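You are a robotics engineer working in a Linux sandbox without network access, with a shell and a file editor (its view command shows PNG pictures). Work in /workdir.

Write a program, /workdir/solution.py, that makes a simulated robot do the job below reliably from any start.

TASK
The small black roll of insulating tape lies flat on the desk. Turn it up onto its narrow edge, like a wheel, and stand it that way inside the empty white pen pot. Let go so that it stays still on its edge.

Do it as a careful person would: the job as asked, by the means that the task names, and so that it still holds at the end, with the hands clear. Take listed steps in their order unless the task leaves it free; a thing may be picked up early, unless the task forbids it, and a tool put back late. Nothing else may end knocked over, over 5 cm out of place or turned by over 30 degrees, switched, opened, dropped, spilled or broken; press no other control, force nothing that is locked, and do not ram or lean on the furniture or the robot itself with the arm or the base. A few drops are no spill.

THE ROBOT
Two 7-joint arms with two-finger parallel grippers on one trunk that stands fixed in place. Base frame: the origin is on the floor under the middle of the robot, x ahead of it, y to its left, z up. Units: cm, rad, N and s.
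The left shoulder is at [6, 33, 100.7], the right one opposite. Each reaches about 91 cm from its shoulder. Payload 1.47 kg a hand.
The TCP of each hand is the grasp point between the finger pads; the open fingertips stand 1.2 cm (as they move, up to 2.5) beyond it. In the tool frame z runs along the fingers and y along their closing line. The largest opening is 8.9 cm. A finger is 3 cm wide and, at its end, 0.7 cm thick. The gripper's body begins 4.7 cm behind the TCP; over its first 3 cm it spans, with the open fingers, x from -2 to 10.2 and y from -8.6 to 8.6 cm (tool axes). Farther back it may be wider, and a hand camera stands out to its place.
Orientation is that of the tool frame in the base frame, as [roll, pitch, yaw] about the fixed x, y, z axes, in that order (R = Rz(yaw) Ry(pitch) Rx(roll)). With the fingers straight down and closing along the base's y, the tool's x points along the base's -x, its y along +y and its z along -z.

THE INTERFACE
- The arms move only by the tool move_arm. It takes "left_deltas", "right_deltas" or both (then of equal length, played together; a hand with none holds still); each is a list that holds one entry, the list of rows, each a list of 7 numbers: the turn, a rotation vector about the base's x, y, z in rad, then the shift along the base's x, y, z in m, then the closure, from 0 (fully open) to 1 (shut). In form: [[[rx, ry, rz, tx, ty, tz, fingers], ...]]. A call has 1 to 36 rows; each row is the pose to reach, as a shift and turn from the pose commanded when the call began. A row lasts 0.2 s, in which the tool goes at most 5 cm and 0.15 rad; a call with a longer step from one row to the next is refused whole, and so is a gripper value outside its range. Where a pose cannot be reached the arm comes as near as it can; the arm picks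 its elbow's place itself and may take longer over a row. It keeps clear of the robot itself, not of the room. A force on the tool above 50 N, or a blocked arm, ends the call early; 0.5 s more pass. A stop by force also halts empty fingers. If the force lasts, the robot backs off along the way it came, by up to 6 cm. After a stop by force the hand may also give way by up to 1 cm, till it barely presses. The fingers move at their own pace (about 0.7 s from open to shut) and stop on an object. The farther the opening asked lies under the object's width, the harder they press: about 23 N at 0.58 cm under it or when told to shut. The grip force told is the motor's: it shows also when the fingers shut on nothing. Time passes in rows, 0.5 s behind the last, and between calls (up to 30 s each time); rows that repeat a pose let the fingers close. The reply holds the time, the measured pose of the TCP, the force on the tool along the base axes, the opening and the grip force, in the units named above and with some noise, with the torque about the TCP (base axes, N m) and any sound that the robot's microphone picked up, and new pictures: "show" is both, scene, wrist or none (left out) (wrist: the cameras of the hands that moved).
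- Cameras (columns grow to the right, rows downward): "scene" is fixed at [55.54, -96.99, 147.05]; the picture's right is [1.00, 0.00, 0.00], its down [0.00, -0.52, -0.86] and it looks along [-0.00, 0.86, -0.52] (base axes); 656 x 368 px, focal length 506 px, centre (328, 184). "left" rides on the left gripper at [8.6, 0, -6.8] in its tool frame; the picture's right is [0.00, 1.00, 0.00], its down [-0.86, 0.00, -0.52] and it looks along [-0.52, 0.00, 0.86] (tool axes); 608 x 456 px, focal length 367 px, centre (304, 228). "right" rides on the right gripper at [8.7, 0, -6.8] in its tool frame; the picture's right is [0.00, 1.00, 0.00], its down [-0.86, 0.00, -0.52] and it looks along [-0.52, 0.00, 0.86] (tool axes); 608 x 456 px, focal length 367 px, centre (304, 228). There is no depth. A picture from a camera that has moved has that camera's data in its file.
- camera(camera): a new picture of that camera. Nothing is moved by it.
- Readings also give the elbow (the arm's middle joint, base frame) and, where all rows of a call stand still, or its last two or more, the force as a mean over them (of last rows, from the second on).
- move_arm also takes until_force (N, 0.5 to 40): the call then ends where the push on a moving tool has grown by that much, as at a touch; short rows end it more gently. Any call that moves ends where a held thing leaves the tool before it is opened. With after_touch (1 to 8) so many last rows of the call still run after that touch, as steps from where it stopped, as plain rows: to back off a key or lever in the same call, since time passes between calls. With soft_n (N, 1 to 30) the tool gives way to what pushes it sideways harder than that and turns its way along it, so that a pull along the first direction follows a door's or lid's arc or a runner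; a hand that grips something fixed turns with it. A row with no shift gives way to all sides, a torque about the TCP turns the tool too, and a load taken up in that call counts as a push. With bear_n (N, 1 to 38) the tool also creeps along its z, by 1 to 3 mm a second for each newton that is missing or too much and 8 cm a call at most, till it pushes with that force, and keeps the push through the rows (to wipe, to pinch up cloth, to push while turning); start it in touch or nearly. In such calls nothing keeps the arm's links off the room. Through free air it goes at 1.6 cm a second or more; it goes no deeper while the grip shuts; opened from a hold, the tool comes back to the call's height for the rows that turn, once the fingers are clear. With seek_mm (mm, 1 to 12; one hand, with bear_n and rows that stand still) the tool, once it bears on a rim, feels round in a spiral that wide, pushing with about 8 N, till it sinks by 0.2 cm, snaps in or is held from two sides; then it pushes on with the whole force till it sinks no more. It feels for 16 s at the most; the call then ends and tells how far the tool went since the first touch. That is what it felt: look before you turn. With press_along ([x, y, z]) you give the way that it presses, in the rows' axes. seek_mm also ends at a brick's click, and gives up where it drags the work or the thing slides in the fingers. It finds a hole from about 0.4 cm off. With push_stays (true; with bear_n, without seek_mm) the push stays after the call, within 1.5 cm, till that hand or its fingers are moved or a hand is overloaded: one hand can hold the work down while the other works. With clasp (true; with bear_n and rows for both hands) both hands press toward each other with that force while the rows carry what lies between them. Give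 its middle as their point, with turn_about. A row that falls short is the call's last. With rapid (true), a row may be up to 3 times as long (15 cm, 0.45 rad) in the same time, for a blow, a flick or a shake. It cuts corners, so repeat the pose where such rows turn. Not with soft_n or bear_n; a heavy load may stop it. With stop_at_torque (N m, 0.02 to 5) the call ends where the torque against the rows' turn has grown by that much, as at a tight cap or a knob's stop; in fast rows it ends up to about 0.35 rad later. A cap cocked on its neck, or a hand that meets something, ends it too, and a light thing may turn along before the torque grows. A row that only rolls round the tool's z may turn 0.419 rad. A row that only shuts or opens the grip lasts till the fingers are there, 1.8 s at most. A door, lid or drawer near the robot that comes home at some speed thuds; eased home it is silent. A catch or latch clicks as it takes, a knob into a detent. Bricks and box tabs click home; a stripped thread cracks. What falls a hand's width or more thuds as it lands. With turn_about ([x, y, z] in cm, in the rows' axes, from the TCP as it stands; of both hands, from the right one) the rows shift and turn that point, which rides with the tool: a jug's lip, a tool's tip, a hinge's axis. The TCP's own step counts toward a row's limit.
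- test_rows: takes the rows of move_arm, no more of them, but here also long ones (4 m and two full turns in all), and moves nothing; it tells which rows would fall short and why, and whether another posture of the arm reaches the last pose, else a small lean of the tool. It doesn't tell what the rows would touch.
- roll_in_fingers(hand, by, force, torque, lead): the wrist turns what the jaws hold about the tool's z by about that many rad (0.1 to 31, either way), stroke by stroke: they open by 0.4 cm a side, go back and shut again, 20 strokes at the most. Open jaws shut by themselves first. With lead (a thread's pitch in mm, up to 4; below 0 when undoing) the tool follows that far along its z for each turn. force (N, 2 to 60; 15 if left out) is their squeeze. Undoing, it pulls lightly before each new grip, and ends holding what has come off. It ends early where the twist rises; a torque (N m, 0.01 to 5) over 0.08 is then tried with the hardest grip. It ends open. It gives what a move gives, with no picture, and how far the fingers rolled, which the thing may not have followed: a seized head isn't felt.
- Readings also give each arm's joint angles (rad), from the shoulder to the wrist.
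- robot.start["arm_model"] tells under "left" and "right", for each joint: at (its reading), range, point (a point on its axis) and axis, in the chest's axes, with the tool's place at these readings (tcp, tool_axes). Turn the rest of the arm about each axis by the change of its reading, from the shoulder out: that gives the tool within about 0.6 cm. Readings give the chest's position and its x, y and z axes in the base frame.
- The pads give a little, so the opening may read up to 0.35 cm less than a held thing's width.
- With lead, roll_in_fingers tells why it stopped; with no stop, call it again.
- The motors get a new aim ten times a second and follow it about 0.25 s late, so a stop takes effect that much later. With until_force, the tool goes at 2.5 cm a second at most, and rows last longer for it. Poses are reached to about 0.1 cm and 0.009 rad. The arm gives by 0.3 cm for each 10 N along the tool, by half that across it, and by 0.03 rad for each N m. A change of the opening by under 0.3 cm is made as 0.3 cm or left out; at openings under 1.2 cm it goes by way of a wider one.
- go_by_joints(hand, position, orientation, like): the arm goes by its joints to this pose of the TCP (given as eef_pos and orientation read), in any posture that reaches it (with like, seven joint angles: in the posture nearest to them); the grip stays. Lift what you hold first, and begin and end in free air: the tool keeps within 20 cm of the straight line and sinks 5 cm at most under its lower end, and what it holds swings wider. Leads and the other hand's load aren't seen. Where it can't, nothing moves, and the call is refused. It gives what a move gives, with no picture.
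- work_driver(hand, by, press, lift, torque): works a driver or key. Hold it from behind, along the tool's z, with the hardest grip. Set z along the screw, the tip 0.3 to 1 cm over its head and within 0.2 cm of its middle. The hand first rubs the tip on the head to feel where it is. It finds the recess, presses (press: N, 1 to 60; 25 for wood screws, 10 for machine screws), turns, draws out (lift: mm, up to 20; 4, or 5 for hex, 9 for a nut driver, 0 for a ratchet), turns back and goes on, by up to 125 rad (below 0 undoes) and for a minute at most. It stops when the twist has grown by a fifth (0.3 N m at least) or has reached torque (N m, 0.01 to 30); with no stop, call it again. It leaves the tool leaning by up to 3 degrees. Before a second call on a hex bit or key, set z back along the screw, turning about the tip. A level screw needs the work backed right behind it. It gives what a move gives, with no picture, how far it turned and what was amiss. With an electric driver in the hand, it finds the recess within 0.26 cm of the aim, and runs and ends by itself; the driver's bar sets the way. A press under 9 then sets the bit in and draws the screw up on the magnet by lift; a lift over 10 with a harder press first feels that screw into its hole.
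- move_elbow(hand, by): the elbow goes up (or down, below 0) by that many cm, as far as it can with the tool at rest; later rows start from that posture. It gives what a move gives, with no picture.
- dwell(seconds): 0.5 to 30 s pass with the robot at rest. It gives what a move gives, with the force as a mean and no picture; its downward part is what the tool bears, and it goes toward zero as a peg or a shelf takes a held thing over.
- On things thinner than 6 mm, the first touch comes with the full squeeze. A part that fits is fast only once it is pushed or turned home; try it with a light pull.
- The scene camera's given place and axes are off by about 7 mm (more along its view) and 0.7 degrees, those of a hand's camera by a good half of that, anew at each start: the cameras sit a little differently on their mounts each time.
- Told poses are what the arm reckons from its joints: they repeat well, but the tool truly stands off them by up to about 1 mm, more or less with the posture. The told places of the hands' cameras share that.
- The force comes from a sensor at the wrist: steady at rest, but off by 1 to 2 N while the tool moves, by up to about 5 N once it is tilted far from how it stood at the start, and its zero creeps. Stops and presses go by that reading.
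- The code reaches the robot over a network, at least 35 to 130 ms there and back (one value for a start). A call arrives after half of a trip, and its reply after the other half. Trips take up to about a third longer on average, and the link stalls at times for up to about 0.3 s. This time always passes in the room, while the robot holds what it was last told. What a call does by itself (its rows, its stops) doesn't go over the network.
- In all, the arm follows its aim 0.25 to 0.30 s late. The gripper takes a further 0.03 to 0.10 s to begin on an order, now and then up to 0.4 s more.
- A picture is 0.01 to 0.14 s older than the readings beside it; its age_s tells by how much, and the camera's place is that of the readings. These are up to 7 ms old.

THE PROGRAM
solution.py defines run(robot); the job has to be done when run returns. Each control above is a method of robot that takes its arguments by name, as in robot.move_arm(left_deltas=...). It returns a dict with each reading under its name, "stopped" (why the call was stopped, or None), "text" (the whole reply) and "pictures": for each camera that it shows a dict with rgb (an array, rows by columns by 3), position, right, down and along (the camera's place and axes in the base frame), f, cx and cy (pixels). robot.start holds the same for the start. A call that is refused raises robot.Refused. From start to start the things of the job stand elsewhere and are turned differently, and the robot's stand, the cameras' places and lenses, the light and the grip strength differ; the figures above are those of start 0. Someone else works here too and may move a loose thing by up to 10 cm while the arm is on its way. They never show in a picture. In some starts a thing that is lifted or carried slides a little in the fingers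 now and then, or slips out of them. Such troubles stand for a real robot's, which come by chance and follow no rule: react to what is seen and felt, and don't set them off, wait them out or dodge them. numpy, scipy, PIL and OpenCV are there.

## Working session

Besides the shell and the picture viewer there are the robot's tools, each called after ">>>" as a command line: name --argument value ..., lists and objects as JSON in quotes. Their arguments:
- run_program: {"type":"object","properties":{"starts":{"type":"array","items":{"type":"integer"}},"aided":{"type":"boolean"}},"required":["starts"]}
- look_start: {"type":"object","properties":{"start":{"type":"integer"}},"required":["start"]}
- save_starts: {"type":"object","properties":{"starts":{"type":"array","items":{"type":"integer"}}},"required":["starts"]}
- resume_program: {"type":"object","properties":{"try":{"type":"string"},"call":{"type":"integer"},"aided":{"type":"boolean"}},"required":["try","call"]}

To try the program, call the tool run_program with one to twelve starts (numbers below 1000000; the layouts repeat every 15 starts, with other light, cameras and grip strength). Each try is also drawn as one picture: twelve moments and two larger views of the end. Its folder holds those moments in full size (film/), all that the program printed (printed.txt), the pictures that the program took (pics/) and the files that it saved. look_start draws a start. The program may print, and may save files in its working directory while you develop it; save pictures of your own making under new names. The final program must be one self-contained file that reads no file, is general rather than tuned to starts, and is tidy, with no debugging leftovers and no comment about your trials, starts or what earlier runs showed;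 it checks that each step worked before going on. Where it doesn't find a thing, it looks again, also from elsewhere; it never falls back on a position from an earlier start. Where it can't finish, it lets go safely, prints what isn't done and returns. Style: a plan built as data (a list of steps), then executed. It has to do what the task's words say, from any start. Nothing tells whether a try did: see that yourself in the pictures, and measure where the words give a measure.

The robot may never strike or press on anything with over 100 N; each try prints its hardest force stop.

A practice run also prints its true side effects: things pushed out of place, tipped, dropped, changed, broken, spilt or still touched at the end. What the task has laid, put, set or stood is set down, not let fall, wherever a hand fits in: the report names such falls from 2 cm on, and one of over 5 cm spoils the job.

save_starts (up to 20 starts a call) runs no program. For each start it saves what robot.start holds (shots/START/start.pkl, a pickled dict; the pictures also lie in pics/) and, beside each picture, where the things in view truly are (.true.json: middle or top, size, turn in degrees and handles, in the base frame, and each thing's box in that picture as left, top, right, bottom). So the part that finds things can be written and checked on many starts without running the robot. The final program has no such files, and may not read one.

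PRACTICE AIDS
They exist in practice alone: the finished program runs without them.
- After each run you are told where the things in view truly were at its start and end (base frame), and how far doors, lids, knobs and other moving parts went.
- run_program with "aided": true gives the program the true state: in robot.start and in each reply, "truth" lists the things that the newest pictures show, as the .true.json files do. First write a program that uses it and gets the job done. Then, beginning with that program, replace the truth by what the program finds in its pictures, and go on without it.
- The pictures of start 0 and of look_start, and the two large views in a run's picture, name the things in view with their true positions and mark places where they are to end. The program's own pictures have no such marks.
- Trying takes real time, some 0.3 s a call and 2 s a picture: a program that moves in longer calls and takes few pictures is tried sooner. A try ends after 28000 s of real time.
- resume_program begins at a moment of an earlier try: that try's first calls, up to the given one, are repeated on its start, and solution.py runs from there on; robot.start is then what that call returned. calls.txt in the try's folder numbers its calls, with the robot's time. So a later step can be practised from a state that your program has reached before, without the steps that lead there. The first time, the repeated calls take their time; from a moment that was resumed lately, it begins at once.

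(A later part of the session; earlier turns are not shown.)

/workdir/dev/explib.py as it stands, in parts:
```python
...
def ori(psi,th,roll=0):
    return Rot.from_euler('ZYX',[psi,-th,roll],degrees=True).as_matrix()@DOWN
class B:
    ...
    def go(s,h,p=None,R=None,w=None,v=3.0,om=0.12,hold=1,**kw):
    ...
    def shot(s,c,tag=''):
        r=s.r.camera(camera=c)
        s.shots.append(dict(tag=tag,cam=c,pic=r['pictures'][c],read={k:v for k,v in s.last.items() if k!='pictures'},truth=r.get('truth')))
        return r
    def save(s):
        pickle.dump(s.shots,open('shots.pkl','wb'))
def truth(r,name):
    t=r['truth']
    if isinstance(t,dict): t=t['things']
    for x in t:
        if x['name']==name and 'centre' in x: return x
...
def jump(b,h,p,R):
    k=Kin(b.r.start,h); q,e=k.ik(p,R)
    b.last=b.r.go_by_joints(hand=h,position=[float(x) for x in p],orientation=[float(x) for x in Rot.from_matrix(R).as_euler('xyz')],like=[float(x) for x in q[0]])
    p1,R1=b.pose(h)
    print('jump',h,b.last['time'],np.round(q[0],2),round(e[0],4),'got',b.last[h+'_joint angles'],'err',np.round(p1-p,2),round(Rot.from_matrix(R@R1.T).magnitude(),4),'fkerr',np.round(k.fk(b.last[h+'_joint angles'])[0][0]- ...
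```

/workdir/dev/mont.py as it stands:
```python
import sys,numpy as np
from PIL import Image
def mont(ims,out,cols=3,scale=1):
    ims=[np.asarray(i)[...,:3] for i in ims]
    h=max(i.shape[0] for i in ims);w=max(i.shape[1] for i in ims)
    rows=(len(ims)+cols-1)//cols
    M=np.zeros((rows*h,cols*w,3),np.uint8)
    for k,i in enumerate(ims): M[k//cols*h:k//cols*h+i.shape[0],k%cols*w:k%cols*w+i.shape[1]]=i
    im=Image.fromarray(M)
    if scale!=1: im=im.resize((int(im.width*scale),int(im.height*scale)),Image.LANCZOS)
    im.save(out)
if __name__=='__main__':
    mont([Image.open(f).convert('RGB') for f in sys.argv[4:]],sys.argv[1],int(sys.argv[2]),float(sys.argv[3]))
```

>>> run_program --starts '[1]' --aided true

```text
start 1: the program crashed; ended at 6 s after 5 calls; force stops 0; side effects: none; picture: runs/003_start1/film.png
truly, at the start (base frame, cm): insulating tape middle [62.6, -17.7, 76.9], turned 38.0 degrees; pen pot top [62.5, 11.9, 76.4], turned 70.0 degrees; pen pot middle [62.5, 11.9, 80.9], turned 70.0 degrees
truly, at the end (base frame, cm): insulating tape middle [62.6, -17.7, 76.9], turned 38.0 degrees; pen pot top [62.5, 11.9, 76.4], turned 70.0 degrees; pen pot middle [62.5, 11.9, 80.9], turned 70.0 degrees; fineliner pen middle [82.1, 3.2, 84.7], turned 143.0 degrees; fineliner pen middle [81.6, 1.4, 84.4], turned 179.0 degrees; fineliner pen middle [83.6, 4.3, 85.0], turned 107.0 degrees; fineliner pen middle [82.1, -0.3, 84.1], turned -145.0 degrees; fineliner pen middle [85.4, 4.1, 84.1], turned 71.0 degrees; fineliner pen middle [83.5, -1.5, 85.0], turned -109.0 degrees; fineliner pen middle [86.9, 3.1, 84.4], turned 35.0 degrees; fineliner pen middle [85.3, -1.4, 84.1], turned -73.0 degrees; fineliner pen middle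 [87.5, 1.3, 84.7], turned -1.0 degrees; fineliner pen middle [86.9, -0.4, 85.0], turned -37.0 degrees; grey laptop lid middle [87.1, -35.6, 83.5], turned to -0.0 degrees (shut 0.0, open 100.0); pen cup middle [84.5, 1.4, 80.7], turned -90.0 degrees; headset middle [88.1, 22.9, 78.1], turned -80.0 degrees
truly, parts that move: grey laptop lid turns from 0 (shut) to 100 (open) degrees: -0 at the start, -0 to -0 on the way, -0 at the end; keyboard number pad three key slides from 0 (shut) to 2 (open) mm: -0 at the start, -0 to -0 on the way, -0 at the end; keyboard number pad zero key slides from 0 (shut) to 2 (open) mm: -0 at the start, -0 to -0 on the way, -0 at the end; keyboard number pad two key slides from 0 (shut) to 2 (open) mm: -0 at the start, -0 to -0 on the way, -0 at the end; keyboard number pad six key slides from 0 (shut) to 2 (open) mm: -0 at the start, -0 to -0 on the way, -0 at the end
jump right 2.1 [ 0.26  0.11  0.    1.82  0.    1.22 -2.71] 0.0 got [0.246, 0.105, 0.01, 1.822, 0.002, 1.215, -2.71] err [ 0.01 -0.07 -0.03] 0.0016 fkerr [ 0.   -0.06 -0.04] None
jump left 3.7 [ 0.26  0.09  0.    1.69 -0.    1.36 -2.71] 0.0 got [0.246, 0.098, 0.014, 1.686, 0.002, 1.361, -2.709] err [ 0.02 -0.02 -0.05] 0.0052 fkerr [-0.02 -0.05  0.02] None
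jump left 5.7 [-0.02  0.24  0.    1.7   1.05  1.4  -1.9 ] 0.0 got [-0.024, 0.244, 0.007, 1.693, 1.052, 1.405, -1.897] err [ 0.02 -0.05  0.  ] 0.0043 fkerr [-0.05 -0.06  0.04] None
time: 5.7
left_eef_pos: [60.02, 13.95, 108.0]
left_orientation: [3.136, -1.031, -1.569]
left_force: [0.2, 0.3, 0.0]
left_ft_torque: [-0.01, 0.01, -0.01]
left_opening: 8.89
left_gripper_force: 0.0
left_joint angles: [-0.024, 0.244, 0.007, 1.693, 1.052, 1.405, -1.897]
left_elbow: [18.2, 33.3, 127.89]
right_eef_pos: [55.02, -20.02, 100.0]
right_orientation: [3.138, 0.002, 2.967]
right_force: [0.0, 0.0, 0.1]
right_ft_torque: [0.0, 0.0, 0.0]
right_opening: 8.89
right_gripper_force: 0.1
right_joint angles: [0.25, 0.103, 0.01, 1.824, 0.002, 1.213, -2.71]
right_elbow: [13.99, -30.9, 129.31]
chest position: [-0.01, 0.03, 100.71]
chest axes: [[1.0, 0.0, 0.0], [0.0, 1.0, 0.0], [0.0, 0.0, 1.0]]
Traceback (most recent call last):
  File "solution.py", line 71, in run
    jump(b,'left',[60,12,104],ori(90,-110))
    ~~~~^^^^^^^^^^^^^^^^^^^^^^^^^^^^^^^^^^^
  File "solution.py", line 60, in jump
    b.last=b.r.go_by_joints(hand=h,position=[float(x) for x in p],orientation=[float(x) for x in Rot.from_matrix(R).as_euler('xyz')],like=[float(x) for x in q[0]])
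           ~~~~~~~~~~~~~~~~^^^^^^^^^^^^^^^^^^^^^^^^^^^^^^^^^^^^^^^^^^^^^^^^^^^^^^^^^^^^^^^^^^^^^^^^^^^^^^^^^^^^^^^^^^^^^^^^^^^^^^^^^^^^^^^^^^^^^^^^^^^^^^^^^^^^^^^^
Refused: it found no way there; nothing moved
```

```bash
cd /workdir; cat dev/explib.py > solution.py; cat >> solution.py <<'EOF'
def run(robot):
    b=B(robot)
    T=np.array(truth(robot.start,'insulating tape')['centre']); P=np.array(truth(robot.start,'pen pot')['centre'])
    def J(*a):
        try: jump(b,*a); return True
        except robot.Refused as e: print('refused',a[:2],e); return False
    Z=lambda a: Rot.from_euler('z',a,degrees=True).as_matrix()
    J('right',[55,-20,100],ori(-10,0))
    J('left',[62,14,106],ori(90,-85))
    for a,w in ((0,7.6),(0,2.0),(90,2.0),(180,8.9)):
        J('right',[64,-10,92],ori(-90,-35)@Z(a))
        b.go('right',w=w,hold=4); b.shot('left','hand'); b.shot('right','fing')
    J('right',[55,-20,100],ori(-180,-20))
    J('left',[P[0],P[1],100],ori(90,0))
    J('right',[P[0],P[1]-14,86],ori(-90,-80))
    for w in (1.9,2.4,3.0):
        b.go('left',[P[0],P[1],90],ori(180,0),w=w,hold=4)
        b.go('left',[P[0],P[1],86],ori(180,0))
        b.go('left',[P[0],P[1],81.5],ori(180,0),v=0.15,until_force=2.5)
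        b.shot('right','probe')
    b.go('left',[P[0],P[1],95],ori(180,0))
    b.save()
EOF
```

```text
(no output)
```

>>> run_program --starts '[1]' --aided true

```text
start 1: the program ran to its end; ended at 60 s after 34 calls; force stops 0; side effects: none; picture: runs/004_start1/film.png
truly, at the start (base frame, cm): insulating tape middle [62.6, -17.7, 76.9], turned 38.0 degrees; pen pot top [62.5, 11.9, 76.4], turned 70.0 degrees; pen pot middle [62.5, 11.9, 80.9], turned 70.0 degrees
truly, at the end (base frame, cm): insulating tape middle [62.6, -17.7, 76.9], turned 38.0 degrees; pen pot top [62.6, 12.0, 76.4], turned 70.0 degrees; pen pot middle [62.6, 12.0, 80.9], turned 70.0 degrees; fineliner pen middle [81.6, 1.4, 84.4], turned 179.0 degrees; fineliner pen middle [82.1, -0.3, 84.1], turned -145.0 degrees; fineliner pen middle [82.1, 3.2, 84.7], turned 143.0 degrees; fineliner pen middle [83.5, -1.5, 85.0], turned -109.0 degrees; fineliner pen middle [83.6, 4.3, 85.0], turned 107.0 degrees; fineliner pen middle [85.3, -1.4, 84.1], turned -73.0 degrees; pen cup middle [84.5, 1.4, 80.7], turned -90.0 degrees; fineliner pen middle [85.4, 4.1, 84.1], turned 71.0 degrees; fineliner pen middle [86.9, -0.4, 85.0], turned -37.0 degrees; fineliner pen middle [86.9, 3.1, 84.4], turned 35.0 degrees; fineliner pen middle [87.5, 1.3, 84.7], turned -1.0 degrees; headset middle [88.1, 22.9, 78.1], turned -80.0 degrees; notepad middle [93.2, -11.0, 76.3], turned -96.0 degrees
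truly, parts that move: grey laptop lid turns from 0 (shut) to 100 (open) degrees: -0 at the start, -0 to -0 on the way, -0 at the end; keyboard number pad three key slides from 0 (shut) to 2 (open) mm: -0 at the start, -0 to -0 on the way, -0 at the end
 [0.194, 0.483, 0.002, 1.634, 0.717, 1.023, -0.19] err [ 0.03 -0.02 -0.06] 0.0024 fkerr [-0.02  0.01  0.06] None
right t 16.5 at [64.01 -9.96 91.97] err [-0.02  0.06  0.03] 0.0037 w 2.03 0.1 F [-0.2, -1.0, 0.5] None
jump right 19.5 [0.2  0.48 0.   1.64 0.72 1.02 1.38] 0.0 got [0.22, 0.482, -0.03, 1.634, 0.731, 1.03, 1.374] err [-0.04  0.01 -0.02] 0.002 fkerr [ 0.03 -0.04  0.03] None
right t 21.5 at [63.96 -9.99 91.99] err [0.   0.   0.01] 0.002 w 8.89 0.1 F [0.0, -1.0, 0.4] None
jump right 23.8 [ 0.29 -0.12  0.    2.19 -0.15  0.74  0.38] 0.0 got [0.321, -0.124, -0.03, 2.197, -0.155, 0.735, 0.386] err [-0.01 -0.01  0.01] 0.0069 fkerr [ 0.01 -0.04  0.  ] None
jump left 26.4 [ 0.36  0.46  0.    1.34  0.    1.35 -1.21] 0.0 got [0.356, 0.456, 0.002, 1.337, -0.002, 1.349, -1.213] err [0.01 0.   0.  ] 0.0021 fkerr [0.   0.02 0.02] None
jump right 30.4 [ 0.15  0.79  0.    1.67  1.57  1.34 -2.44] 0.0 got [0.141, 0.789, 0.009, 1.665, 1.566, 1.339, -2.442] err [-0.01  0.05 -0.05] 0.0022 fkerr [-0.01  0.05  0.11] None
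left t 34.7 at [62.53 11.94 89.97] err [ 0.03  0.04 -0.03] 0.0051 w 1.85 0.0 F [0.1, -0.2, 0.1] None
left t 36.0 at [62.45 11.87 85.97] err [-0.05 -0.03 -0.03] 0.0081 w 1.85 0.1 F [-0.1, -0.3, 0.2] None
left t 41.4 at [62.48 11.85 83.03] err [-0.02 -0.05  1.53] 0.0032 w 1.85 0.0 F [-0.2, -0.2, 0.9] stopped in row 23 (left hand): the force on the tool changed by as much as was asked; the commanded pose now lies on the row's line, as far along as the tool got
left t 43.6 at [62.5  11.9  89.98] err [ 0.    0.   -0.02] 0.0071 w 2.44 0.1 F [0.3, 0.0, 0.0] None
left t 44.9 at [62.49 11.93 86.05] err [-0.01  0.03  0.05] 0.0051 w 2.44 0.1 F [0.2, 0.0, 0.4] None
left t 49.7 at [62.54 11.92 83.32] err [0.04 0.02 1.82] 0.0056 w 2.44 0.1 F [0.0, 0.0, 0.7] stopped in row 21 (left hand): the force on the tool changed by as much as was asked; the commanded pose now lies on the row's line, as far along as the tool got
left t 52.0 at [62.46 11.91 90.01] err [-0.04  0.01  0.01] 0.0068 w 3.04 0.2 F [0.0, -0.4, -0.1] None
left t 53.2 at [62.54 11.92 85.94] err [ 0.04  0.02 -0.06] 0.0068 w 3.04 0.0 F [0.0, -0.1, 0.0] None
left t 57.8 at [62.58 11.86 83.58] err [ 0.08 -0.04  2.08] 0.0026 w 2.99 0.0 F [0.0, 0.2, 0.6] stopped in row 19 (left hand): the force on the tool changed by as much as was asked; the commanded pose now lies on the row's line, as far along as the tool got
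left t 59.6 at [62.48 11.92 95.02] err [-0.02  0.02  0.02] 0.0041 w 3.04 0.1 F [0.1, -0.3, -0.3] None
```

```bash
cd /workdir; python -c "
import pickle,sys; sys.path.insert(0,'dev')
from mont import mont
S=pickle.load(open('runs/004_start1/shots.pkl','rb'))
mont([s['pic']['rgb'] for s in S if s['tag'] in ('hand','probe')][:6],'v.png',3)
"
```

```text
(no output)
```

View /workdir/v.png

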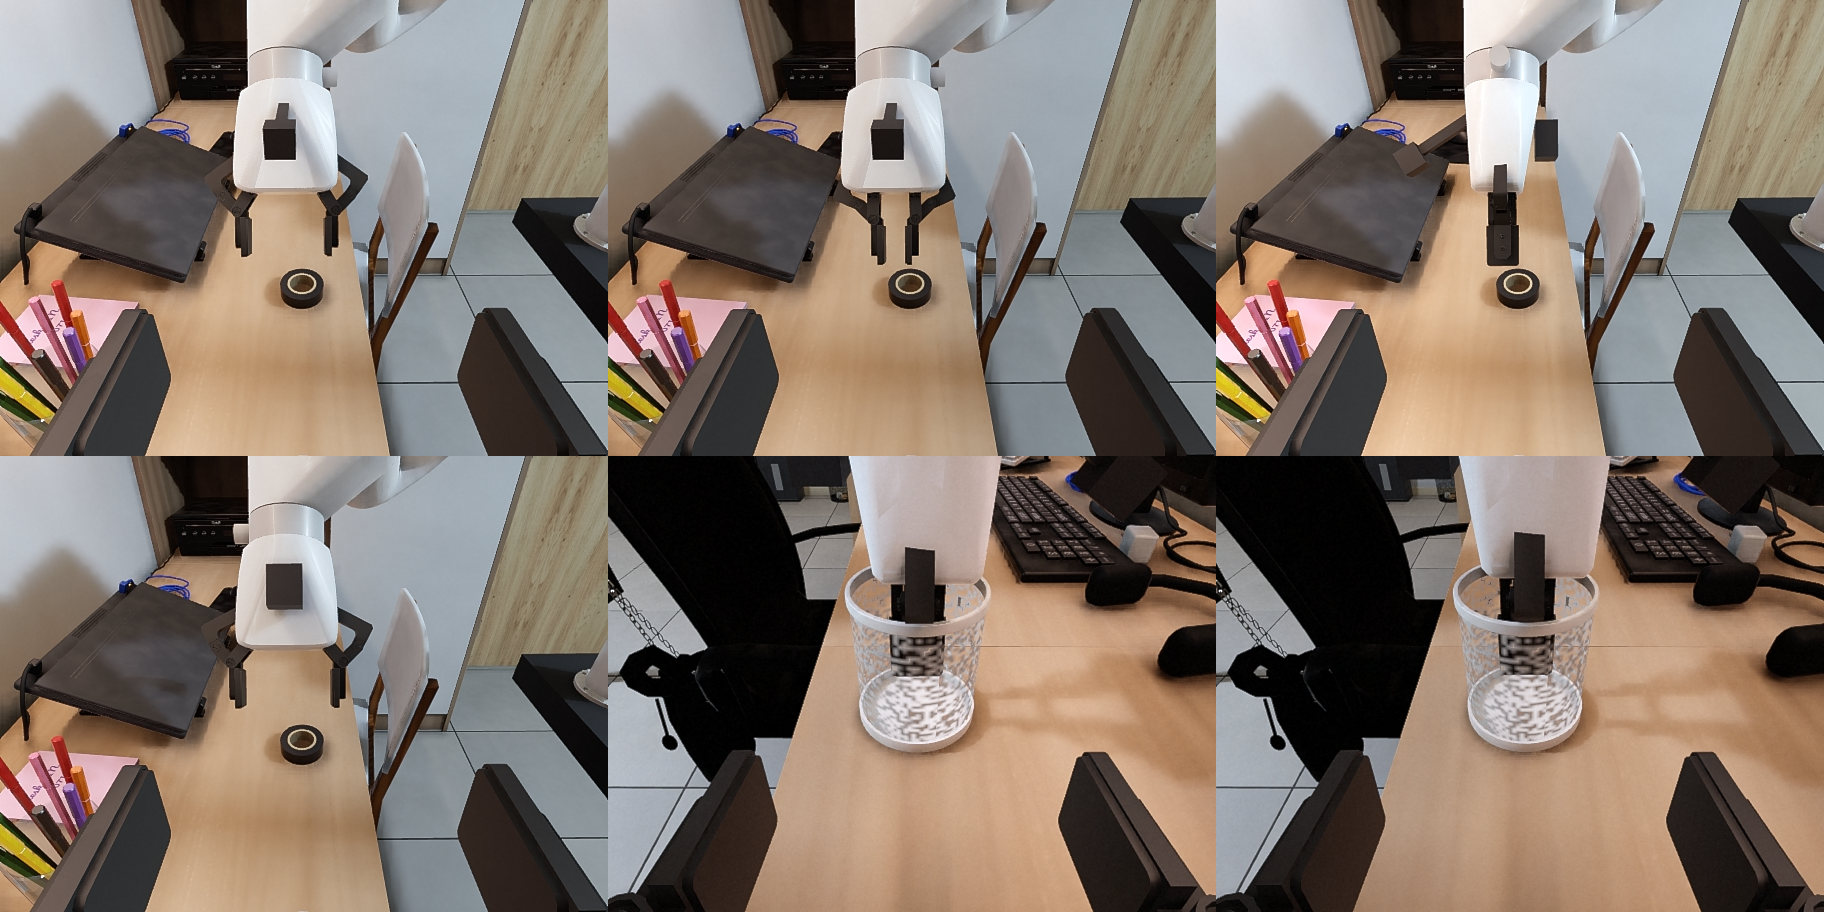

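```bash
cd /workdir; cat > dev/rect.py <<'EOF'
import pickle,sys,cv2,numpy as np
from mont import mont
from scipy.spatial.transform import Rotation as Rot
S=[s for s in pickle.load(open('runs/004_start1/shots.pkl','rb')) if s['tag']=='hand']
def proj(p,X):
    d=X-p['position']; z=d@p['along']
    return (p['cx']-.5+p['f']*(d@p['right'])/z).astype('f4'),(p['cy']-.5+p['f']*(d@p['down'])/z).astype('f4')
out=[];k=22
for s,ax in zip(S,(1,1,0)):
    R=Rot.from_euler('xyz',s['read']['right_orientation']).as_matrix(); t=np.array(s['read']['right_eef_pos'])
    a,z=np.meshgrid(np.arange(-12*k,12*k)/k,np.arange(-26*k,4*k)/k)
    X=t+a[...,None]*R[:,ax]+z[...,None]*R[:,2]
    im=cv2.remap(s['pic']['rgb'],*proj(s['pic'],X),cv2.INTER_CUBIC); im=(255*(im/255.)**0.7).astype('u1')
    o=im.copy()
    for v in range(-12,12,2): cv2.line(o,((v+12)*k,0),((v+12)*k,999),(0,200,255),1); cv2.putText(o,str(v),((v+12)*k,655),0,.4,(255,0,0))
    for v in range(-26,4,2): cv2.line(o,(0,(v+26)*k),(999,(v+26)*k),(0,200,255),1); cv2.putText(o,str(v),(0,(v+26)*k),0,.4,(255,0,0))
    out.append(cv2.addWeighted(im,.5,o,.5,0))
mont(out,'v.png',3)
EOF
python dev/rect.py
```

```text
(no output)
```

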